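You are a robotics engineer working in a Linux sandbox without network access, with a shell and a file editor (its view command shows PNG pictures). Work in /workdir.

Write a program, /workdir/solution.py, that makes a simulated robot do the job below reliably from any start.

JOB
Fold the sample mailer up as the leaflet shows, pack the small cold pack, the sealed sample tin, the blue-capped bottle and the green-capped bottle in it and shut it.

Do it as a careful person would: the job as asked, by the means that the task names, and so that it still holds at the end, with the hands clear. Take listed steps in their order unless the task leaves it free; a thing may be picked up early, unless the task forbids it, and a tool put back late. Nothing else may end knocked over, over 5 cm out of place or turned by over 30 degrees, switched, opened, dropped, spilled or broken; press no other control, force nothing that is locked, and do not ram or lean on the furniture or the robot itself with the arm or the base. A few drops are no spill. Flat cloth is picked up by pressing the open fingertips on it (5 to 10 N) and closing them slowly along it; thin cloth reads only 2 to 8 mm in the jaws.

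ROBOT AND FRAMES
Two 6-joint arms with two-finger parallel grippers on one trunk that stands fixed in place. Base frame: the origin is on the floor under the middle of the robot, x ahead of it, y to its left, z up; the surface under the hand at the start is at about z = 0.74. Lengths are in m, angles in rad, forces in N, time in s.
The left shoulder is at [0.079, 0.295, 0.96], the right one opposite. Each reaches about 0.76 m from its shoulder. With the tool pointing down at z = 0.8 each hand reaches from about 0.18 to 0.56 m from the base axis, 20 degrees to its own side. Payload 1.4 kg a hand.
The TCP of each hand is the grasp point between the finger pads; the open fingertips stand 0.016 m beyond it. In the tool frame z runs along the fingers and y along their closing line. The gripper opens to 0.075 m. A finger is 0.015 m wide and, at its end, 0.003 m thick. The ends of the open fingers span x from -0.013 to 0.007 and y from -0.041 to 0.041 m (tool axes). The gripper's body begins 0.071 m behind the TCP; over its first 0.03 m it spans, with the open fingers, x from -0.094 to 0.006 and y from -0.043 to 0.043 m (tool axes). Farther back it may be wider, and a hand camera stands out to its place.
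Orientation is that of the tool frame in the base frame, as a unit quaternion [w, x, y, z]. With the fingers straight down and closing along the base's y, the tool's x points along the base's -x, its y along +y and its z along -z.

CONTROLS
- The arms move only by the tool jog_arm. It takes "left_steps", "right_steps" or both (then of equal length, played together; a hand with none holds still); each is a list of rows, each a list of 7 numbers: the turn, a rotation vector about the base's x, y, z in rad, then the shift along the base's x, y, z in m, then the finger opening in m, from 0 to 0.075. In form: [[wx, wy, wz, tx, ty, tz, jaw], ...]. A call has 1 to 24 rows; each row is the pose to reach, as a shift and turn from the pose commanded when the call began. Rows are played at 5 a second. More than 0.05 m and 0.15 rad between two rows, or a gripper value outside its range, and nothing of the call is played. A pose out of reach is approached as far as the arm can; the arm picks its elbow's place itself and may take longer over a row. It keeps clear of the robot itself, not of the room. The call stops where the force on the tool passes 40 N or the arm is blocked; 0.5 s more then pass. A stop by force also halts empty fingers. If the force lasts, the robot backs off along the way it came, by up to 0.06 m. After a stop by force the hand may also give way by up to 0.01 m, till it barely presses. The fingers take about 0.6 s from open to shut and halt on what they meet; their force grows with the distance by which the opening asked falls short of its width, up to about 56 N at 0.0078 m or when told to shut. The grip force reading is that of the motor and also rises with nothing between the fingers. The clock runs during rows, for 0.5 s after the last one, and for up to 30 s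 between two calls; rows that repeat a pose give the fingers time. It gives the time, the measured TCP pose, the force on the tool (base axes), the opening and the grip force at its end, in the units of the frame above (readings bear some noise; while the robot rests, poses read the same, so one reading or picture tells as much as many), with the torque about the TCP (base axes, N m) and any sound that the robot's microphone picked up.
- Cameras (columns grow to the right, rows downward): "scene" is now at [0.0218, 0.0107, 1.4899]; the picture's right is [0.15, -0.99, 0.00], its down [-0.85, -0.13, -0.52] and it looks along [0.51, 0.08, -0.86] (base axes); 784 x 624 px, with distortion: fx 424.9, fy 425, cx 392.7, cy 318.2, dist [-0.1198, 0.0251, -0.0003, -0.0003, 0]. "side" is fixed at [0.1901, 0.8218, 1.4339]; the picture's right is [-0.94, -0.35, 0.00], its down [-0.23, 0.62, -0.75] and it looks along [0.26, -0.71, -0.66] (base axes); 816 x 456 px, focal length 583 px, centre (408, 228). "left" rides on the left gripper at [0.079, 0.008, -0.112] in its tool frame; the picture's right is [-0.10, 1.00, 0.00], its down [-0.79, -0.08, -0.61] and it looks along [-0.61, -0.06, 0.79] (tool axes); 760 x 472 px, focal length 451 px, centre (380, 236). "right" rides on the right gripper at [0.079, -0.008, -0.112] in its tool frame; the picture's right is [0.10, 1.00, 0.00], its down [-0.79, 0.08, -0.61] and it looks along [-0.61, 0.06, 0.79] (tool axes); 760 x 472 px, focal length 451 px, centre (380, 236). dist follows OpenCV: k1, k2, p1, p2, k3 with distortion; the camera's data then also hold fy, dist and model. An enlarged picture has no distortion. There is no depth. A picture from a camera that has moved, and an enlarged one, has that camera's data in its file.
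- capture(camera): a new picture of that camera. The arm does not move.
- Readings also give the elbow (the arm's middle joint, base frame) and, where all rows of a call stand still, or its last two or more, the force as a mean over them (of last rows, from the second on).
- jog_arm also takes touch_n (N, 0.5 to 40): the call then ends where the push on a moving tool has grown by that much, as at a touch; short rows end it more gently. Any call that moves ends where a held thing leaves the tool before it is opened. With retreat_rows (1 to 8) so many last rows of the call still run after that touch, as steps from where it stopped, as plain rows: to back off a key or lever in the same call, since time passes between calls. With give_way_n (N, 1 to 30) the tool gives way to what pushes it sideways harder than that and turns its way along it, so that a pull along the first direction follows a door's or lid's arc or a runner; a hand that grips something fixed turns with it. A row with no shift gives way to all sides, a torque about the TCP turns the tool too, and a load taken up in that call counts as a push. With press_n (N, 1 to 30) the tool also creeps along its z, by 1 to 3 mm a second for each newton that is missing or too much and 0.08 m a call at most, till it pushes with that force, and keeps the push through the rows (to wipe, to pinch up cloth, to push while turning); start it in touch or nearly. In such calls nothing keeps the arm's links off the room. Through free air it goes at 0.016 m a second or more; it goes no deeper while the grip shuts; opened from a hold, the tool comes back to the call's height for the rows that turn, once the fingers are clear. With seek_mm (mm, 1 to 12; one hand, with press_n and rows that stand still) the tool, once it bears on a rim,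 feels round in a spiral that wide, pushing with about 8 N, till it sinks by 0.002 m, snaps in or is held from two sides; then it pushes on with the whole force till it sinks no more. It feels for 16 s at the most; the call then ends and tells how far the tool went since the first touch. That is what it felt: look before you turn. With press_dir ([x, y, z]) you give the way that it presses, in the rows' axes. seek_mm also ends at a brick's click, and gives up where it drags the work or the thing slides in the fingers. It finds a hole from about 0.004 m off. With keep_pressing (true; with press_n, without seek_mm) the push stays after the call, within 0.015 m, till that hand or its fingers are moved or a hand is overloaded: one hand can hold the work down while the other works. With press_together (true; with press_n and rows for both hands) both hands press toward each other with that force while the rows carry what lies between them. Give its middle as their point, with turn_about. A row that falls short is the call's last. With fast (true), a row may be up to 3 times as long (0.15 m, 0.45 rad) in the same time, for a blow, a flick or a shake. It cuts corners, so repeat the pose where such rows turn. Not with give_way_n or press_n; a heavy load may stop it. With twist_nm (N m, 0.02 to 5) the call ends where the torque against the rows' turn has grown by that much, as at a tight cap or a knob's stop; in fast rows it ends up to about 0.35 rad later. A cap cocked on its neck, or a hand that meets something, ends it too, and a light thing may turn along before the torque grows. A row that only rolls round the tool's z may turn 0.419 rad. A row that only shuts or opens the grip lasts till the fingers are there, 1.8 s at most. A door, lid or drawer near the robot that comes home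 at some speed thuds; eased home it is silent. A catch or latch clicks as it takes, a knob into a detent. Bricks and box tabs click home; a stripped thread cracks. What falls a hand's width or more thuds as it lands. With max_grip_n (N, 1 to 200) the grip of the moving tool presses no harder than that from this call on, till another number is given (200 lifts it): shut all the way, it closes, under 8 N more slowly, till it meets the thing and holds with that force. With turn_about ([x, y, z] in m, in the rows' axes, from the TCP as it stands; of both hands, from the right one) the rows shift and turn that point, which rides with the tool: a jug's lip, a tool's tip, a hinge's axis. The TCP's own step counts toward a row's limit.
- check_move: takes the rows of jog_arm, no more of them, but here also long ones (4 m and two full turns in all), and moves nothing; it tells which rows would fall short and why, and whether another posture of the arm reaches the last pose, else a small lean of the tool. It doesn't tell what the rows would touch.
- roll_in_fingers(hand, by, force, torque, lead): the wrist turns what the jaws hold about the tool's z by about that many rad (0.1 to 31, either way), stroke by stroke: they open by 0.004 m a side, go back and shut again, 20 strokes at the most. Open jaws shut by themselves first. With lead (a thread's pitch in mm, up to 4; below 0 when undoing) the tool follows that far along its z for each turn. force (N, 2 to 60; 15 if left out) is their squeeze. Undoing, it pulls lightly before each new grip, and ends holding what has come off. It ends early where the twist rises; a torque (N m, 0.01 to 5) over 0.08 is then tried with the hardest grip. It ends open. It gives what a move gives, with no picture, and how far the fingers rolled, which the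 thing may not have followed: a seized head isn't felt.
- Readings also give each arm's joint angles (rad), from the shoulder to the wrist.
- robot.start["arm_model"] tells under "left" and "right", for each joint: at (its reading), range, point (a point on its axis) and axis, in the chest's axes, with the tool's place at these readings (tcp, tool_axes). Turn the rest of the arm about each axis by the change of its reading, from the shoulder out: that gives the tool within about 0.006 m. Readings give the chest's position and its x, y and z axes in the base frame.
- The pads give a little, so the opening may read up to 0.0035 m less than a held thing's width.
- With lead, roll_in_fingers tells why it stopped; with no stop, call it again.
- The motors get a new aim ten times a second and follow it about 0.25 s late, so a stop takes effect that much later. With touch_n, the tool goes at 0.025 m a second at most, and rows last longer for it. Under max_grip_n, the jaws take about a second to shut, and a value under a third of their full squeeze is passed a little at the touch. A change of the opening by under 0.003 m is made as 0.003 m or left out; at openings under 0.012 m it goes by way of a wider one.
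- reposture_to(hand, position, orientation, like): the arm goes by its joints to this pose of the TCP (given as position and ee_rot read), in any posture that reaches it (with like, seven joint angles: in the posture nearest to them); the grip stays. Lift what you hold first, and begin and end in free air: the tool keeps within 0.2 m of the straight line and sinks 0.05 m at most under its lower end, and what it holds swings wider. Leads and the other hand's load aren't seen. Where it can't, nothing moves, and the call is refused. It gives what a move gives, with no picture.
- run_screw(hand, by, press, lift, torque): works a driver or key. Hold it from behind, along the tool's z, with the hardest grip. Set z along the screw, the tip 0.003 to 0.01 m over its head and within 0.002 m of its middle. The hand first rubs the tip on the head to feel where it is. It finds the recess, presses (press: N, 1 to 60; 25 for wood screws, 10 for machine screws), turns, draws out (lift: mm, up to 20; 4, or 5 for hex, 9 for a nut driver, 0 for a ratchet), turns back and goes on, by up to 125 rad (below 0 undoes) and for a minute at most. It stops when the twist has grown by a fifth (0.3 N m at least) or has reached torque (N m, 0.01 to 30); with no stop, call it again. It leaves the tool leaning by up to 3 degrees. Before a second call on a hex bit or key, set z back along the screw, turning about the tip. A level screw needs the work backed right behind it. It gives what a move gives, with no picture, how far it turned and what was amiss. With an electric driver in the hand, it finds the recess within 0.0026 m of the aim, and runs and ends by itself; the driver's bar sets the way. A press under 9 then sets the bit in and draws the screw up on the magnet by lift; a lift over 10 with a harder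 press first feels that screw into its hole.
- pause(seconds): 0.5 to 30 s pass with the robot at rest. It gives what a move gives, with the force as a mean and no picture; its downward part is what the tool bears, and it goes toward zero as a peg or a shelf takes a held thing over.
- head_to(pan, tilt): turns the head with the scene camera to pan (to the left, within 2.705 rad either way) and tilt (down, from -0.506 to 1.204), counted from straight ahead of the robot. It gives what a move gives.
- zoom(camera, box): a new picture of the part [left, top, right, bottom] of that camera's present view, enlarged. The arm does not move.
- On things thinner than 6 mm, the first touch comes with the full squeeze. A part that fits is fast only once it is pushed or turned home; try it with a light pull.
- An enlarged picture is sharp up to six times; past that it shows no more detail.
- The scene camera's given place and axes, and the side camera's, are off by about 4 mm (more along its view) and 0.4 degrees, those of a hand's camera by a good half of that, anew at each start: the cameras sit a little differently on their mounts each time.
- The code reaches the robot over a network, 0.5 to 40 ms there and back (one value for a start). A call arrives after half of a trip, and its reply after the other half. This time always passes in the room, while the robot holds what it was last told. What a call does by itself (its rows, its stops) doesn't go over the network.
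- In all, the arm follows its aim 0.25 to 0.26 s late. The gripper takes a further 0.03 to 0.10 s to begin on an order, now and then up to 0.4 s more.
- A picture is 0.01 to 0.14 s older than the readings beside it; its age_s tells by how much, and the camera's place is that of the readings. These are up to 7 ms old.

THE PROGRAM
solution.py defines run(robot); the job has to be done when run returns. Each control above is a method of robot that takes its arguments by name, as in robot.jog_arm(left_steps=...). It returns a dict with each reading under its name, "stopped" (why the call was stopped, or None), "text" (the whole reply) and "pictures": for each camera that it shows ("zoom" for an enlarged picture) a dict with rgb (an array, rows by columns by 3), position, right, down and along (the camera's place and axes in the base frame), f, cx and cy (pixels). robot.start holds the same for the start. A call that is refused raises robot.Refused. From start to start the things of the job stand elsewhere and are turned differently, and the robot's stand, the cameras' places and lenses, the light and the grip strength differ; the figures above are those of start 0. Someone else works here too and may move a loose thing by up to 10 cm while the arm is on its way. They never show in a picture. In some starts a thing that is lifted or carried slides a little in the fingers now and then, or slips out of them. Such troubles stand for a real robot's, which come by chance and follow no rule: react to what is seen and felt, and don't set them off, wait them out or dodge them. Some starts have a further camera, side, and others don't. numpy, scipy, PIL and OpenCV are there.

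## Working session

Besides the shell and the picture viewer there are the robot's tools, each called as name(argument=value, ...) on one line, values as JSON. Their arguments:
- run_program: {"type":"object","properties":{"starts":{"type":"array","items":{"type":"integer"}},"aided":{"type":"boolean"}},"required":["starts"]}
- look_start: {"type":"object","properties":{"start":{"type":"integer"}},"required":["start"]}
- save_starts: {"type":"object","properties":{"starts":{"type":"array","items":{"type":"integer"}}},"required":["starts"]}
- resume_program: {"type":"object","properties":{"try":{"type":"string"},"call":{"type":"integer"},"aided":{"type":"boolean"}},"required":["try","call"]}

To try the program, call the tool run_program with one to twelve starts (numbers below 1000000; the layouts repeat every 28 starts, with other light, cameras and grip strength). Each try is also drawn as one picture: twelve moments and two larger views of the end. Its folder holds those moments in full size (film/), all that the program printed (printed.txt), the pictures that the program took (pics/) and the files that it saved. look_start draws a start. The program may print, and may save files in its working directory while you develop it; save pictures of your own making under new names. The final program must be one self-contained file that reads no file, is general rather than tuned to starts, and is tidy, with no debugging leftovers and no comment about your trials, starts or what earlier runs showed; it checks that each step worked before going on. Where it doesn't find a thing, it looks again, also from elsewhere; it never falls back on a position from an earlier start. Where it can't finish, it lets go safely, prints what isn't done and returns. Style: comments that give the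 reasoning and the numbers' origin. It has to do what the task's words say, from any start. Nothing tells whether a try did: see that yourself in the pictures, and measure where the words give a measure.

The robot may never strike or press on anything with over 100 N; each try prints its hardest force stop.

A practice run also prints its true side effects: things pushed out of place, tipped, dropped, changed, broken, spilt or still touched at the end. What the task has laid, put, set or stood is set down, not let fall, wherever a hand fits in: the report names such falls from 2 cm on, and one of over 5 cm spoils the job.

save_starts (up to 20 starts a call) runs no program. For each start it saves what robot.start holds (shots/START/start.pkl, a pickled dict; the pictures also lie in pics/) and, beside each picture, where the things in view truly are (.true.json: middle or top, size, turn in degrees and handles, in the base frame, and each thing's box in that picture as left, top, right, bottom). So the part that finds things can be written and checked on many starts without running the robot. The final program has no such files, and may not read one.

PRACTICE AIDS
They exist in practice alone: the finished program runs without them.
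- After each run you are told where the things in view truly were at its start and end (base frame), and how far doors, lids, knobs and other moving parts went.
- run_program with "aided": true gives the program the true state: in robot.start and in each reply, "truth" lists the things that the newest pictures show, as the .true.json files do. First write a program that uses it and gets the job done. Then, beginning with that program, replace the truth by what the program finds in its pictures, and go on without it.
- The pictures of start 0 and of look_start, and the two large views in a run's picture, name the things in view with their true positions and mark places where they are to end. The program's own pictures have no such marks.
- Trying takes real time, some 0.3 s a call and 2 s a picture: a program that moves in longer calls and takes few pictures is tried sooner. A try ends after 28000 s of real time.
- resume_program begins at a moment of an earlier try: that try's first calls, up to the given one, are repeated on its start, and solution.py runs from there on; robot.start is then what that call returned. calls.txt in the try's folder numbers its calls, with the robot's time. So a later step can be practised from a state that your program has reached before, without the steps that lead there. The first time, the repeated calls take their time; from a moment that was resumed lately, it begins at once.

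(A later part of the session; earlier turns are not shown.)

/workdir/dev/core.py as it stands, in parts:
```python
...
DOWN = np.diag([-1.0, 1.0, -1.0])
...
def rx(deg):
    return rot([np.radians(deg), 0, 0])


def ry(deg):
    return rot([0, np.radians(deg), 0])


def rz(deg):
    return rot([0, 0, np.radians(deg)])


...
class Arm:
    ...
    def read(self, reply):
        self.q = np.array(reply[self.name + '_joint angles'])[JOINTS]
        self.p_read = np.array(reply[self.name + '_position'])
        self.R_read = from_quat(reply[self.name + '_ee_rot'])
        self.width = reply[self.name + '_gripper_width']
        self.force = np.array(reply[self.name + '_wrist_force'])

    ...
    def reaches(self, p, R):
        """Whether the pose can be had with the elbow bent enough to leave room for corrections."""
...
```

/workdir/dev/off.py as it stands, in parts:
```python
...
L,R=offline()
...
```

run_program(starts=[6,8,13], aided=true)

```text
start 6: the program ran to its end; ended at 263 s after 150 calls; force stops 0; side effects: none; picture: runs/068_start6/film.png
truly, at the start (base frame, m): sample mailer middle [0.485, -0.007, 0.741], turned 90.0 degrees; small cold pack middle [0.334, -0.455, 0.749], turned 20.0 degrees; sample mailer inside top [0.481, -0.007, 0.743], turned 90.0 degrees; sealed sample tin middle [0.367, -0.276, 0.751], turned 4.0 degrees; blue-capped bottle middle [0.342, 0.286, 0.753], turned 143.0 degrees; green-capped bottle middle [0.276, 0.156, 0.753], turned -105.0 degrees; sample mailer right lid wing middle [0.313, 0.108, 0.741], turned to 0.0 degrees (shut 90.0, open 0.0); sample mailer right back ear middle [0.399, 0.117, 0.741], turned to 0.0 degrees (shut 90.0, open 0.0); sample mailer left lid wing middle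 [0.315, -0.124, 0.741], turned to 0.0 degrees (shut 90.0, open 0.0); sample mailer lid middle [0.314, -0.008, 0.741], turned to -0.0 degrees (shut 90.0, open 0.0); sample mailer left back ear middle [0.401, -0.131, 0.741], turned to 0.0 degrees (shut 90.0, open 0.0); sample mailer back wall middle [0.399, -0.007, 0.741], turned to -0.0 degrees (shut 90.0, open 0.0); sample mailer tuck flap middle [0.233, -0.009, 0.741], turned to -0.0 degrees (shut 90.0, open 0.0); sample mailer left inner wall middle [0.487, -0.214, 0.741], turned to 0.0 degrees (shut 90.0, open 0.0); sample mailer left wall top middle [0.487, -0.178, 0.741], turned to 0.0 degrees (shut 90.0, open 0.0); sample mailer left outer wall middle [0.486, -0.143, 0.741], turned to -0.0 degrees (shut 90.0, open 0.0)
truly, at the end (base frame, m): sample mailer middle [0.376, -0.009, 0.742], turned 8.0 degrees; small cold pack middle [0.334, -0.455, 0.749], turned 20.0 degrees; sample mailer inside top [0.375, -0.005, 0.743], turned 8.0 degrees; sealed sample tin middle [0.425, -0.427, 0.751], turned -20.0 degrees; blue-capped bottle middle [0.588, 0.288, 0.753], turned -180.0 degrees; green-capped bottle middle [0.581, 0.38, 0.753], turned 10.0 degrees; sample mailer tuck flap middle [0.339, 0.241, 0.742], turned to 0.2 degrees (shut 90.0, open 0.0); sample mailer lid middle [0.351, 0.161, 0.741], turned to 0.0 degrees (shut 90.0, open 0.0); sample mailer left lid wing middle [0.236, 0.144, 0.742], turned to 0.2 degrees (shut 90.0, open 0.0); sample mailer right lid wing middle [0.466, 0.178, 0.742], turned to 0.2 degrees (shut 90.0, open 0.0); sample mailer left front ear middle [0.265, -0.111, 0.742], turned to 0.1 degrees (shut 90.0, open 0.0)
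truly, parts that move: sample mailer right lid wing turns from 90 (shut) to 0 (open) degrees: 0 at the start, 0 to 0.2 on the way, 0.2 at the end; sample mailer right back ear turns from 90 (shut) to 0 (open) degrees: 0 at the start, 0 to 0.3 on the way, 0.3 at the end; sample mailer left lid wing turns from 90 (shut) to 0 (open) degrees: 0 at the start, 0 to 0.2 on the way, 0.2 at the end; sample mailer lid turns from 90 (shut) to 0 (open) degrees: -0 at the start, -0 to 0.1 on the way, 0 at the end; sample mailer left back ear turns from 90 (shut) to 0 (open) degrees: 0 at the start, 0 to 0.2 on the way, 0.2 at the end; sample mailer back wall turns from 90 (shut) to 0 (open) degrees: -0 at the start, -0 to -0 on the way, -0 at the end; sample mailer tuck flap turns from 90 (shut) to 0 (open) degrees: -0 at the start, -0 to 0.2 on the way, 0.2 at the end; sample mailer left inner wall turns from 90 (shut) to 0 (open) degrees: 0 at the start, 0 to 0 on the way, 0 at the end
-0.8,  6.1]), array([4.3071, 3.8406, 5.0017]))]
LOOK t159 [ 0.406 -0.013] 145.8 q0.95 err [-2  6] -0.2  | 
drag (0.8, [[87, 55, 2], [-87, 122, 2]], array([0.0115, 0.    ]), np.float64(0.1320790268047189))
  dragged [(array([ 1.6, -3.6,  8.3]), array([1.1705, 8.0345, 2.1621])), (array([3.5, 0. , 1.4]), array([-0.6884,  1.6336,  2.2798]))]
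LOOK t174 [0.394 0.005] 122.8 q0.94 err [-1  7] -0.2  | 
drag (0.8, [[87, 55, 2], [-87, 122, 2]], array([0.0149, 0.    ]), np.float64(0.17117582946145574))
  dragged [(array([-3.8, -0.9, 10.5]), array([-5.6536,  5.8772,  2.0991])), (array([ 4.5, -2.4,  5.4]), array([4.5988, 6.1138, 5.1023]))]
LOOK t188 [0.379 0.008] 107.1 q1.00 err [-2  6] 0.1  | 
drag (1, [[175, 45, 2], [-87, 55, 2]], array([0.0504, 0.    ]), np.float64(0.23982508010067422))
  dragged [(array([-5.2, -0.7,  8.1]), array([-27.0453,   0.2248,   2.1917])), (array([ 4.8, -0.2,  6.1]), array([-3.9496,  1.6966,  3.9807]))]
LOOK t201 [ 0.373 -0.002] 99.0 q0.97 err [-2  7] -0.0  | 
drag (1, [[175, 45, 2], [-87, 55, 2]], array([0.0338, 0.    ]), np.float64(0.25414462737828447))
  dragged [(array([-4.8,  0.5,  9.4]), array([-28.9887,  -1.105 ,   2.3147])), (array([4.4, 0. , 6.9]), array([3.6635, 1.4011, 3.6572]))]
LOOK t213 [ 0.373 -0.003] 98.5 q0.98 err [-2  6] -0.5  | 
drag (1, [[175, 45, 2], [-87, 55, 2]], array([0.0324, 0.    ]), np.float64(0.25477673036053355))
  dragged [(array([-6.3, -0.6,  9.8]), array([-29.0999,  -1.0771,   2.3721])), (array([ 4.5, -1.1,  7.4]), array([2.4211, 0.7548, 3.8254]))]
LOOK t226 [ 0.373 -0.003] 98.5 q0.98 err [-3  6] -0.5  | 
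drag (1, [[175, 45, 2], [-87, 55, 2]], array([0.0319, 0.    ]), np.float64(0.25487464319411085))
  dragged [(array([-5.7,  0.9, 10.2]), array([-27.8071,   0.2633,   2.0719])), (array([ 5.2, -0.1,  7.9]), array([4.6109, 0.9803, 3.939 ]))]
LOOK t238 [ 0.373 -0.003] 98.3 q0.97 err [-3  6] 0.3  | 
drag (1, [[175, 45, 2], [-87, 55, 2]], array([0.0315, 0.    ]), np.float64(0.25507519240452875))
  dragged [(array([-5.1,  0. ,  9.4]), array([-28.7239,   0.6982,   2.2355])), (array([ 4.9, -0.9,  7. ]), array([4.1049, 0.9751, 3.7408]))]
LOOK t251 [ 0.373 -0.003] 98.2 q0.98 err [-3  6] 0.2  | 
drag (1, [[175, 45, 2], [-87, 55, 2]], array([0.0312, 0.    ]), np.float64(0.25524439391256704))
  dragged [(array([-6.2, -1.1,  9.8]), array([-27.9673,  -0.582 ,   2.2512])), (array([ 4.7, -0.5,  6.4]), array([3.5442, 1.3288, 3.8233]))]
LOOK t263 [ 0.373 -0.003] 98.2 q0.98 err [-3  6] 0.2  | 
FAILED the blank could not be turned

start 8: the program ran to its end; ended at 256 s after 152 calls; force stops 0; side effects: none; picture: runs/068_start8/film.png
truly, at the start (base frame, m): sample mailer middle [0.461, 0.104, 0.741], turned -92.0 degrees; small cold pack middle [0.652, -0.218, 0.749], turned 175.0 degrees; sample mailer inside top [0.465, 0.103, 0.743], turned -92.0 degrees; sealed sample tin middle [0.456, -0.261, 0.751], turned 123.0 degrees; blue-capped bottle middle [0.618, 0.433, 0.753], turned 19.0 degrees; green-capped bottle middle [0.472, 0.456, 0.753], turned -164.0 degrees; sample mailer left front ear middle [0.379, 0.23, 0.741], turned to -0.0 degrees (shut 90.0, open 0.0); sample mailer front wall middle [0.375, 0.106, 0.741], turned to -0.0 degrees (shut 90.0, open 0.0); sample mailer left outer wall middle [0.465, 0.239, 0.741], turned to -0.0 degrees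 (shut 90.0, open 0.0); sample mailer left wall top middle [0.466, 0.275, 0.741], turned to 0.0 degrees (shut 90.0, open 0.0); sample mailer left inner wall middle [0.467, 0.311, 0.741], turned to 0.0 degrees (shut 90.0, open 0.0); sample mailer left back ear middle [0.549, 0.225, 0.741], turned to 0.0 degrees (shut 90.0, open 0.0); sample mailer right front ear middle [0.372, -0.018, 0.741], turned to -0.0 degrees (shut 90.0, open 0.0); sample mailer back wall middle [0.547, 0.101, 0.741], turned to -0.0 degrees (shut 90.0, open 0.0); sample mailer right outer wall middle [0.457, -0.032, 0.741], turned to -0.0 degrees (shut 90.0, open 0.0); sample mailer left lid wing middle [0.635, 0.215, 0.741], turned to 0.0 degrees (shut 90.0, open 0.0)
truly, at the end (base frame, m): sample mailer middle [0.422, -0.005, 0.742], turned -7.0 degrees; small cold pack middle [0.595, -0.317, 0.749], turned 178.0 degrees; sample mailer inside top [0.423, -0.001, 0.743], turned -7.0 degrees; sealed sample tin middle [0.588, -0.406, 0.751], turned 106.0 degrees; blue-capped bottle middle [0.618, 0.433, 0.753], turned 19.0 degrees; green-capped bottle middle [0.472, 0.456, 0.753], turned -164.0 degrees; sample mailer tuck flap middle [0.451, 0.246, 0.742], turned to 0.1 degrees (shut 90.0, open 0.0); sample mailer left lid wing middle [0.327, 0.179, 0.742], turned to 0.2 degrees (shut 90.0, open 0.0); sample mailer lid middle [0.442, 0.166, 0.741], turned to 0.0 degrees (shut 90.0, open 0.0)
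truly, parts that move: sample mailer left front ear turns from 90 (shut) to 0 (open) degrees: -0 at the start, -0 to 0.1 on the way, 0.1 at the end; sample mailer front wall turns from 90 (shut) to 0 (open) degrees: -0 at the start, -0 to -0 on the way, 0 at the end; sample mailer left outer wall turns from 90 (shut) to 0 (open) degrees: -0 at the start, -0.5 to -0 on the way, -0.5 at the end; sample mailer left wall top turns from 90 (shut) to 0 (open) degrees: 0 at the start, 0 to 0 on the way, -0 at the end; sample mailer left inner wall turns from 90 (shut) to 0 (open) degrees: 0 at the start, 0 to 0 on the way, -0 at the end; sample mailer left back ear turns from 90 (shut) to 0 (open) degrees: 0 at the start, 0 to 0.1 on the way, 0.1 at the end; sample mailer right front ear turns from 90 (shut) to 0 (open) degrees: -0 at the start, -0 to 0.1 on the way, 0.1 at the end; sample mailer back wall turns from 90 (shut) to 0 (open) degrees: -0 at the start, -0 to -0 on the way, -0 at the end
5, [[175, 115, 2], [87, -122, 2]], array([0.    , 0.0068]), np.float64(0.18608553238763964))
  dragged [(array([4.9, 2.1, 6.7]), array([-11.985 ,   1.0716,   1.9756])), (array([-3.6, -3.9,  4.3]), array([ 6.8168, 21.9943,  5.6022]))]
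LOOK t149 [0.4   0.022] 53.2 q0.97 err [6 5] 0.2  | 
drag (0.8, [[250, 55, 2], [87, -55, 2]], array([0.    , 0.0034]), np.float64(0.1581040732995078))
  dragged [(array([4.3, 2.8, 7.6]), array([-2.5842,  2.7139,  2.1939])), (array([-3. , -3.4,  5.4]), array([ 3.1255, 15.0705,  5.4234]))]
  miss right 0.013 [ 0.68  1.44  0.11  1.26  1.36 -0.32]
  miss right 0.118 [-0.59  0.25  1.58  1.33  1.55 -0.57]
LOOK t166 [0.425 0.009] 76.3 q0.98 err [6 5] 0.3  | 
drag (1, [[250, -55, 2], [87, -55, 2]], array([0.    , 0.0031]), np.float64(0.15069554885921133))
  dragged [(array([5.8, 0.1, 5.5]), array([-4.5429, -1.236 ,  2.8086])), (array([-5.3, -2.1, 10.4]), array([-3.2352, -1.6973,  3.1686]))]
LOOK t183 [0.429 0.002] 80.3 q0.97 err [7 4] 0.3  | 
drag (1, [[175, -45, 2], [-87, -55, 2]], array([0.    , 0.0343]), np.float64(0.2530559062264629))
  dragged [(array([4.7, 1.9, 6.6]), array([-5.5816,  1.2495,  2.678 ])), (array([-4.4,  0.4, 11.1]), array([-24.8605,   1.0792,   3.6798]))]
LOOK t199 [ 0.428 -0.001] 83.3 q0.99 err [6 4] 0.3  | 
drag (1, [[175, -115, 2], [-87, -55, 2]], array([0.0003, 0.0298]), np.float64(0.23520550680555452))
  dragged [(array([ 2. , -3.1,  7.3]), array([ 1.2072, -0.3391,  2.4765])), (array([-7.1, -0.5, 13.3]), array([-24.5902,   2.9944,   3.4097]))]
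LOOK t214 [ 0.428 -0.   ] 83.4 q0.98 err [6 5] 0.4  | 
drag (1, [[175, -115, 2], [-87, -55, 2]], array([0.    , 0.0296]), np.float64(0.2353635222258274))
  dragged [(array([ 1.4, -2.9,  8.1]), array([-0.2497,  0.5221,  3.5466])), (array([-7.1,  0.4, 13.4]), array([-25.4045,   1.8808,   3.4492]))]
LOOK t230 [ 0.429 -0.   ] 83.5 q0.98 err [7 5] 0.5  | 
drag (1, [[175, -115, 2], [-87, -55, 2]], array([0.0003, 0.0289]), np.float64(0.235690071898494))
  dragged [(array([ 3. , -3. ,  9.4]), array([0.5993, 0.5752, 2.1686])), (array([-7.3, -0.1, 12.4]), array([-24.5749,  -0.2511,   3.0124]))]
LOOK t243 [ 0.429 -0.   ] 83.5 q0.98 err [7 5] 0.5  | 
drag (1, [[175, -115, 2], [-87, -55, 2]], array([0.    , 0.0288]), np.float64(0.23573497448970426))
  dragged [(array([-1.1, -3. , 10.4]), array([-1.2449, -1.243 ,  2.4637])), (array([-8.2, -0.4, 10.8]), array([-24.5038,   0.3923,   3.4032]))]
LOOK t256 [ 0.429 -0.   ] 83.5 q0.98 err [7 5] 0.5  | 
FAILED the blank could not be turned

start 13: the program ran to its end; ended at 128 s after 88 calls; force stops 0; side effects: blue-capped bottle was let fall 3 cm into its place; picture: runs/068_start13/film.png
truly, at the start (base frame, m): sample mailer middle [0.316, -0.072, 0.741], turned -43.0 degrees; small cold pack middle [0.347, -0.351, 0.749], turned 126.0 degrees; sample mailer inside top [0.319, -0.069, 0.743], turned -43.0 degrees; sealed sample tin middle [0.453, -0.367, 0.751], turned 7.0 degrees; blue-capped bottle middle [0.252, 0.169, 0.753], turned -158.0 degrees; green-capped bottle middle [0.285, 0.329, 0.753], turned -34.0 degrees; sample mailer right front ear middle [0.348, -0.219, 0.741], turned to -0.0 degrees (shut 90.0, open 0.0); sample mailer right outer wall middle [0.416, -0.165, 0.741], turned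 to -0.0 degrees (shut 90.0, open 0.0); sample mailer left back ear middle [0.284, 0.075, 0.741], turned to 0.0 degrees (shut 90.0, open 0.0); sample mailer right wall top middle [0.442, -0.189, 0.741], turned to 0.0 degrees (shut 90.0, open 0.0); sample mailer front wall middle [0.257, -0.135, 0.741], turned to 0.0 degrees (shut 90.0, open 0.0); sample mailer left outer wall middle [0.217, 0.021, 0.741], turned to -0.0 degrees (shut 90.0, open 0.0); sample mailer right inner wall middle [0.467, -0.214, 0.741], turned to 0.0 degrees (shut 90.0, open 0.0); sample mailer left wall top middle [0.191, 0.046, 0.741], turned to -0.0 degrees (shut 90.0, open 0.0); sample mailer left inner wall middle [0.165, 0.07, 0.741], turned to -0.0 degrees (shut 90.0, open 0.0); sample mailer left lid wing middle [0.349, 0.132, 0.741], turned to 0.0 degrees (shut 90.0, open 0.0)
truly, at the end (base frame, m): sample mailer middle [0.316, -0.072, 0.741], turned -43.0 degrees; small cold pack middle [0.34, -0.422, 0.749], turned 159.0 degrees; sample mailer inside top [0.319, -0.069, 0.743], turned -43.0 degrees; sealed sample tin middle [0.453, -0.437, 0.751], turned -3.0 degrees; blue-capped bottle middle [0.293, 0.266, 0.753], turned -138.0 degrees; green-capped bottle middle [0.285, 0.33, 0.753], turned -34.0 degrees; sample mailer left lid wing middle [0.349, 0.132, 0.741], turned to 0.0 degrees (shut 90.0, open 0.0); sample mailer right front ear middle [0.348, -0.219, 0.741], turned to -0.0 degrees (shut 90.0, open 0.0); sample mailer left back ear middle [0.284, 0.075, 0.741], turned to 0.0 degrees (shut 90.0, open 0.0); sample mailer right inner wall middle [0.467, -0.214, 0.741], turned to 0.0 degrees (shut 90.0, open 0.0); sample mailer tuck flap middle [0.489, 0.112, 0.741],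 turned to -0.0 degrees (shut 90.0, open 0.0); sample mailer right wall top middle [0.442, -0.189, 0.741], turned to 0.0 degrees (shut 90.0, open 0.0); sample mailer right outer wall middle [0.416, -0.165, 0.741], turned to -0.0 degrees (shut 90.0, open 0.0); sample mailer lid middle [0.434, 0.053, 0.741], turned to -0.0 degrees (shut 90.0, open 0.0); sample mailer left inner wall middle [0.165, 0.07, 0.741], turned to -0.0 degrees (shut 90.0, open 0.0); sample mailer left wall top middle [0.191, 0.046, 0.741], turned to -0.0 degrees (shut 90.0, open 0.0)
truly, parts that move: sample mailer right front ear turns from 90 (shut) to 0 (open) degrees: -0 at the start, -0 to -0 on the way, -0 at the end; sample mailer right outer wall turns from 90 (shut) to 0 (open) degrees: -0 at the start, -0 to -0 on the way, -0 at the end; sample mailer left back ear turns from 90 (shut) to 0 (open) degrees: 0 at the start, 0 to 0 on the way, 0 at the end; sample mailer right wall top turns from 90 (shut) to 0 (open) degrees: 0 at the start, 0 to 0 on the way, 0 at the end; sample mailer front wall turns from 90 (shut) to 0 (open) degrees: 0 at the start, 0 to 0 on the way, 0 at the end; sample mailer left outer wall turns from 90 (shut) to 0 (open) degrees: -0 at the start, -0 to -0 on the way, -0 at the end; sample mailer right inner wall turns from 90 (shut) to 0 (open) degrees: 0 at the start, 0 to 0 on the way, 0 at the end; sample mailer left wall top turns from 90 (shut) to 0 (open) degrees: -0 at the start, -0 to -0 on the way, -0 at the end
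== survey
LOOK t4 [ 0.322 -0.06 ] 47.1 q0.91 err [ 6 12] 0.1  | 
head [ 0.6004  3.7459 11.4221] [-0.3159  0.2782  0.0567]
table 0.19500000000000003 (np.float64(-0.5825000000000012), np.float64(0.4149999999999775)) 0.5000000000000003
CHECKPOINT survey time 4.0
== calibrate
sight left 227 257 [ 4.6 17.2 -1.2] [ 1.3  0.5 -0.2]
sight left 237 267 [-0.5 -2.3 -0.2] [ 0.1 -0.3 -0.1]
sight left 241 295 [ 2.1  0.2 -0.5] [ 0.   0.  -0.1]
sight left 183 209 [-0.9  0.7 -1.4] [-0.1 -0.1 -0.1]
sight left 238 239 [-1.3 -1.1 -3. ] [ 0.2 -0.4  0.1]
sight left 227 266 [ 1.   1.5 -0.2] [ 0.2  0.4 -0. ]
sight left 211 212 [-0.5 -0.3 -1.2] [-0.2 -0.1 -0.3]
[1.1 0.9 0.8 1.  1.7 0.9 1.7] [ -6.6   3.    7.4   3.8   2.1 -11.5   6.6  10.    2.1  10.4  -5.4   0.5   3.    1.6   1.5   1.2   0.9  -0.1  -0.2   0.2  -0.6]
sight right 236 232 [ 8.  13.  -4.8] [-0.4 -0.4  1.6]
sight right 194 190 [-0.6  2.3  2.1] [ 0.  -0.6  0.2]
sight right 266 310 [-4.4  2.7  2.5] [-0.3  0.2  0. ]
sight right 210 208 [ 1.  -0.9 -0.3] [-0.2  0.2 -0.1]
sight right 259 257 [-2.   0.7 -1.7] [-0.1 -0.3  0.3]
sight right 218 242 [-0.2 -0.4 -1.5] [-0.3  0.2 -0.1]
sight right 212 218 [ 0.4 -0.4 -1. ] [ 0.1 -0.1  0.5]
[1.4 0.9 1.1 1.7 2.1 0.6 1.9] [  7.1  -9.1  13.5 -11.7   6.3 -21.8   7.4  12.1   1.   -4.3  -5.1   0.5  -0.7   3.6   5.   -3.2   4.2  -1.8   0.9  -0.9   1.2]
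CHECKPOINT calibrate time 71.3
== make_room
room tin 0.0
  grasp tin -8 0 22 0
  found tin [ 3.125 -0.125  0.   ] 0.0 0.8638359
  grasp tin -8 0 22 0
  picked 0.0485 [-0.517   0.9905 -0.3669]
aside tin [ 0.4625 -0.425   0.7488] 0.005
room green-capped bottle 0.04
  grasp green-capped bottle -53 327 14 0
room cold pack 0.0
  grasp cold pack -54 126 22 0
  found cold pack [ 2.125 -1.5    0.   ] 126.0 0.89407057
  grasp cold pack -54 126 22 0
  picked 0.0497 [-1.4245  0.036  -3.1432]
aside cold pack [ 0.3525 -0.4125  0.7472] 0.006
room blue-capped bottle 0.0
  grasp blue-capped bottle 23 203 -10 0
  found blue-capped bottle [-2.25  -1.125  0.   ] 202.5 0.7095904
  grasp blue-capped bottle 23 202 -10 0
  picked 0.0254 [-3.8642  2.7814  0.6445]
aside blue-capped bottle [0.3475 0.39   0.749 ] -0.017
  reply: stopped in row 6 (left hand): the held thing left the tool; the commanded pose is now the measured one
  stopped: [(array([-0.12,  0.5 ,  2.01,  0.8 ,  1.52,  0.21]), array([ 0.8, -1. ,  0.1]))]
FAILED an arm was stopped
```

```bash
ls -d /workdir/runs/* | tail -4
```

```text
/workdir/runs/067_start0
/workdir/runs/068_start13
/workdir/runs/068_start6
/workdir/runs/068_start8
```

```bash
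cd /workdir
cat dev/dry.py dev/dryall.sh; grep -h "^drag\|dragged\|LOOK" runs/068_start8/printed.txt | head -12 | cut -c1-200; cat dev/off.py dev/mont.py
```

```text
"""dry run of solution.py against an ideal robot: python errors, IK misses, arm-arm and beam gaps"""
import sys, os, pickle, numpy as np
os.makedirs('/tmp/dry',exist_ok=True); os.chdir('/tmp/dry')
G={'__name__':'devmod'}; exec(open('/workdir/solution.py').read(),G); exec(open('/workdir/dev/geo.py').read(),G)
class Fake:
    class Refused(Exception): pass
    def __init__(s):
        s.s0=pickle.load(open('/workdir/shots/%s/start.pkl'%os.environ.get('S',0),'rb')); s.arms={n:G['Arm'](n,s.s0) for n in ('left','right')}
        s.t=0; s.n=0; s.jaw={n:0.075 for n in s.arms}; s.start=dict(s.s0); s.rig=None
        s.truth=None
    def sync(s,rig):
        s.rig=rig
        for a in rig.arms: b=s.arms[a.name]; b.q=a.q.copy(); b.cmd=a.cmd; s.jaw[a.name]=a.jaw
    def reply(s):
        r={'time':round(s.t,1),'stopped':None,'text':'heard: click' if s.width()==0.009 else '','pictures':{k:s.s0['pictures']['scene' if k=='zoom' else k] for k in ('left','right','scene','side','zoom')}}
        r['truth']=[]
        for n,a in s.arms.items():
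            p,R=a.chain(a.q)[:2]; r[n+'_joint angles']=list(np.insert(a.q,2,0)); r[n+'_position']=list(p); r[n+'_ee_rot']=G['to_quat'](R)
            r[n+'_gripper_width']=s.jaw[n] if s.jaw[n]>0 else s.width(); r[n+'_wrist_force']=[0,0,0]; r[n+'_torque']=[0,0,0]; r[n+'_gripper_force']=0
        return r
    def width(s):
        f=sys._getframe()
        while f:
            if 'item' in f.f_locals and f.f_code.co_name in('pick','place','set_aside'): return f.f_locals['item'].width
            if f.f_code.co_name=='span_fold': return 0.06
            if f.f_code.co_name=='seat_side': return 0.009
            f=f.f_back
        return 0.002
    def goto(s,n,p,R):
        a=s.arms[n]; a.q,miss=a.solve(p+R@G['TIP'],R,a.q); return miss
    def check(s):
        S={n:G['arm_spheres'](a,a.q,s.jaw[n]) for n,a in s.arms.items()}
        return G['gap'](S['left'],S['right']),min(G['beam'](x) for x in S.values())
    def jog_arm(s,**k):
        s.n+=1; rows={n:k[n+'_steps'] for n in s.arms if n+'_steps' in k}; c0={n:s.arms[n].cmd for n in rows}; worst=((999,),999); miss=0
        for i in range(len(next(iter(rows.values())))):
            for n in rows:
                r=rows[n][i]; a=s.arms[n]; a.cmd=(c0[n][0]+r[3:6],G['rot'](r[:3])@c0[n][1]); miss=max(miss,s.goto(n,*a.cmd)); s.jaw[n]=r[6]
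            s.t+=0.2
            if i%3==0 or i==len(rows[n])-1:
                g,b=s.check(); worst=(min(worst[0],g),min(worst[1],b))
        s.t+=0.5
        if worst[0][0]<25 or worst[1]<15 or miss>0.003: print(f'  DRY call {s.n}: gap {worst[0]} beam {worst[1]} miss {miss:.3f}', [f.lineno for f in __import__('traceback').extract_stack()[1:-4]][-2:])
        return s.reply()
    def reposture_to(s,hand,position,orientation,like=None):
        s.arms[hand].cmd=(np.array(position),G['from_quat'](orientation)); s.goto(hand,*s.arms[hand].cmd); s.t+=2; return s.reply()
    def pause(s,seconds): s.t+=seconds; return s.reply()
    def capture(s,camera): return s.reply()
    def zoom(s,camera,box): return s.reply()
    def head_to(s,**k): return s.reply()
robot=Fake(); ls=G['load_state']
def load_state(rb,path):
    obj=ls(rb,path); rb.sync(getattr(obj,'rig',obj)); return obj
G['load_state']=load_state; G['save_state']=lambda *a: None
import json,glob
def sight(rig,arm,o,R): arm.sights.append(0); return True
G['sight']=sight; G['Arm'].calibrate=lambda s: np.zeros(1)
T={t['name']:t for f in glob.glob('/workdir/shots/%s/pics/*.true.json'%os.environ.get('S',0)) for t in json.load(open(f))['things']}
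def find(s,picture,near=None,away=()):
    if s.centre is None: t=[x for k,x in T.items() if s.name in k][0]; s.centre=np.array([*t['centre'][:2],0.74]); s.yaw=t['yaw']
    s.score=1; return True
G['Item'].find=find
def find_leaflet(picture,box):
    g=G['GRID']; e=G['find_table'](picture)[0]; return ((g[...,0]>e+0.44)&(abs(g[...,1]-box.origin[1])<0.25)).astype(np.float32)
G['find_leaflet']=find_leaflet
G['run'](robot); print('dry time',round(robot.t),'calls',robot.n)
for S in 0 1 2 3 4 5 6 7 8 9 10 11 12 13; do ( echo -n "#$S "; S=$S python3 dev/dry.py 2>&1 | grep "miss [lr]\|Error\|DRY\|FAIL\|File$1" | uniq | sed 's/np.float64//g; s/-capped bottle//; s/array//g; s/\([0-9]\.[0-9][0-9][0-9]\)[0-9]*/\1/g' | tr '\n' ';' | tr -s ' ' | cut -c1-900; echo ) > /tmp/d$S.txt & if (( S % 2 )); then wait; fi; done; for S in 0 1 2 3 4 5 6 7 8 9 10 11 12 13; do grep . /tmp/d$S.txt; done
LOOK t3 [0.467 0.109] -1.4 q0.71 err [6 5] 0.6  | 
LOOK t114 [0.467 0.108] -1.4 q0.94 err [6 4] 0.6  | 
drag (0.3, [[87, 122, 2], [0, -135, 2]], array([0.    , 0.0056]), np.float64(0.23614619691610167))
  dragged [(array([5. , 2.3, 8.6]), array([-3.5829, -4.7341,  2.2604])), (array([-2.9,  1.5,  5.5]), array([ 5.5373, -7.8173,  3.8199]))]
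LOOK t131 [0.411 0.051] 22.5 q0.95 err [6 5] 0.5  | 
drag (0.45, [[175, 115, 2], [87, -122, 2]], array([0.    , 0.0068]), np.float64(0.18608553238763964))
  dragged [(array([4.9, 2.1, 6.7]), array([-11.985 ,   1.0716,   1.9756])), (array([-3.6, -3.9,  4.3]), array([ 6.8168, 21.9943,  5.6022]))]
LOOK t149 [0.4   0.022] 53.2 q0.97 err [6 5] 0.2  | 
drag (0.8, [[250, 55, 2], [87, -55, 2]], array([0.    , 0.0034]), np.float64(0.1581040732995078))
  dragged [(array([4.3, 2.8, 7.6]), array([-2.5842,  2.7139,  2.1939])), (array([-3. , -3.4,  5.4]), array([ 3.1255, 15.0705,  5.4234]))]
LOOK t166 [0.425 0.009] 76.3 q0.98 err [6 5] 0.3  | 
drag (1, [[250, -55, 2], [87, -55, 2]], array([0.    , 0.0031]), np.float64(0.15069554885921133))
import numpy as np
np.set_printoptions(precision=2,suppress=True,linewidth=200)
for f in ('core','model','geo'): exec(open(f'/workdir/dev/{f}.py').read())
L,R=offline()
o=np.array([0.37,0,0.74]); Rm=np.eye(3)
def M(x,y,z): return o+Rm@np.array([x,y,z])/1000
def H(a,yaw=0,out=0,back=0): return Rm@ry(-back)@rx(-a.side*out)@rz(-a.side*yaw)@DOWN
def put(a,p,Q,jaw=0):
    best=min((a.solve(p,Q,np.array(q0)) for q0 in (a.q_aim,[0.7*a.side,0.7,1.7,0.3,1.57,0],)),key=lambda x:x[1]); a.q_aim=best[0]
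    return arm_spheres(a,best[0],jaw),best[0],best[1]
def pushed(a,q,f,jaw): return arm_spheres(a,q+a.tip(q)[2][:3].T@np.array(f,float)/STIFFNESS,jaw)
def on(panel,ang,pt,Q=np.eye(3)):
    Rp,t=panel_frames(ang)[panel]; return M(*(Rp@np.array(pt,float)+t)),Rm@Rp@Q
def low(S):
    m=S[:,4]>1; z=S[m,2]-S[m,3]-0.74; k=z.argmin(); return round(z[k]*1000),TAGS[int(S[m][k,4])]
def show(tag,a,p,Q,jaw,ang,below=3):
    S,q,m=put(a,p,Q,jaw); c=clearance(S,o,Rm,ang,below); c.pop('table',0)
    print(tag,f'miss{m*1000:.0f}',q.round(2),'low',low(S),'beam',beam(S),c); return S
import sys
from PIL import Image, ImageDraw
# usage: mont.py cols width files...
cols=int(sys.argv[1]); w=int(sys.argv[2]); fs=sys.argv[3:]
ims=[Image.open(f).convert('RGB') for f in fs]
ims=[i.resize((w,int(i.size[1]*w/i.size[0])),Image.LANCZOS) for i in ims]
rows=[ims[k:k+cols] for k in range(0,len(ims),cols)]
H=sum(max(i.size[1] for i in r) for r in rows)
W=Image.new('RGB',(cols*w,H)); y=0; k=0
for r in rows:
    for c,i in enumerate(r):
        W.paste(i,(c*w,y)); ImageDraw.Draw(W).text((c*w+3,y+3),fs[k].split('/')[-1][:-4],fill=(255,255,0)); k+=1
    y+=max(i.size[1] for i in r)
W.save('/tmp/m.png')
```

```bash
cd /workdir; cat > /tmp/t.py <<'E'
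exec(open('/workdir/dev/off.py').read())
def lean(arm, out=0, back=0, yaw=0): return ry(-back) @ rx(-arm.side * out) @ rz(-arm.side * yaw) @ DOWN
print('      ',np.arange(-0.2,0.11,0.05))
for x in np.arange(0.24,0.61,0.04):
    row=[]
    for y in np.arange(-0.2,0.11,0.05):
        ok=[b for b in (-10,0,8,16,24,32) if R.reaches(np.array([x,y,0.742]),lean(R,20,b,60)) and R.reaches(np.array([x,y,0.80]),lean(R,20,b,60))]
        row.append(f"{np.hypot(x-R.points[0][0],y-R.points[0][1]):.2f}:"+(f'{ok[0]}..{ok[-1]}' if ok else '-'))
    print(round(x,2),' '.join(f'{r:14s}' for r in row))
print(R.points[0])
E
python3 /tmp/t.py
```

```text
       [-0.2  -0.15 -0.1  -0.05 -0.    0.05  0.1 ]
0.24 0.21:-10..0    0.23:-10..0    0.27:-10..0    0.31:-10..0    0.35:-10..0    0.39:-10..0    0.44:-10..0   
0.28 0.24:-10..24   0.27:-10..24   0.30:-10..24   0.33:-10..24   0.37:-10..24   0.41:-10..24   0.46:-10..24  
0.32 0.28:-10..32   0.30:-10..32   0.33:-10..32   0.36:-10..32   0.40:-10..32   0.44:-10..32   0.48:-10..32  
0.36 0.32:-10..32   0.34:-10..32   0.36:-10..32   0.39:-10..32   0.42:-10..32   0.46:-10..32   0.50:-10..32  
0.4 0.35:-10..32   0.37:-10..32   0.39:-10..32   0.42:-10..32   0.45:-10..32   0.49:-10..32   0.53:0..32    
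0.44 0.39:-10..32   0.41:-10..32   0.43:-10..32   0.46:-10..32   0.48:-10..32   0.52:0..32     0.55:8..32    
0.48 0.43:-10..32   0.45:-10..32   0.47:-10..32   0.49:0..32     0.52:0..32     0.55:8..32     0.58:16..32   
0.52 0.47:0..32     0.48:0..32     0.50:0..32     0.52:8..32     0.55:8..32     0.58:16..32    0.61:32..32   
0.56 0.51:8..32     0.52:8..32     0.54:8..32     0.56:16..32    0.58:24..32    0.61:24..32    0.64:-        
0.6 0.55:16..32    0.56:16..32    0.58:24..32    0.60:24..32    0.62:32..32    0.64:-         0.67:-        
[ 0.06 -0.3   0.92]
```

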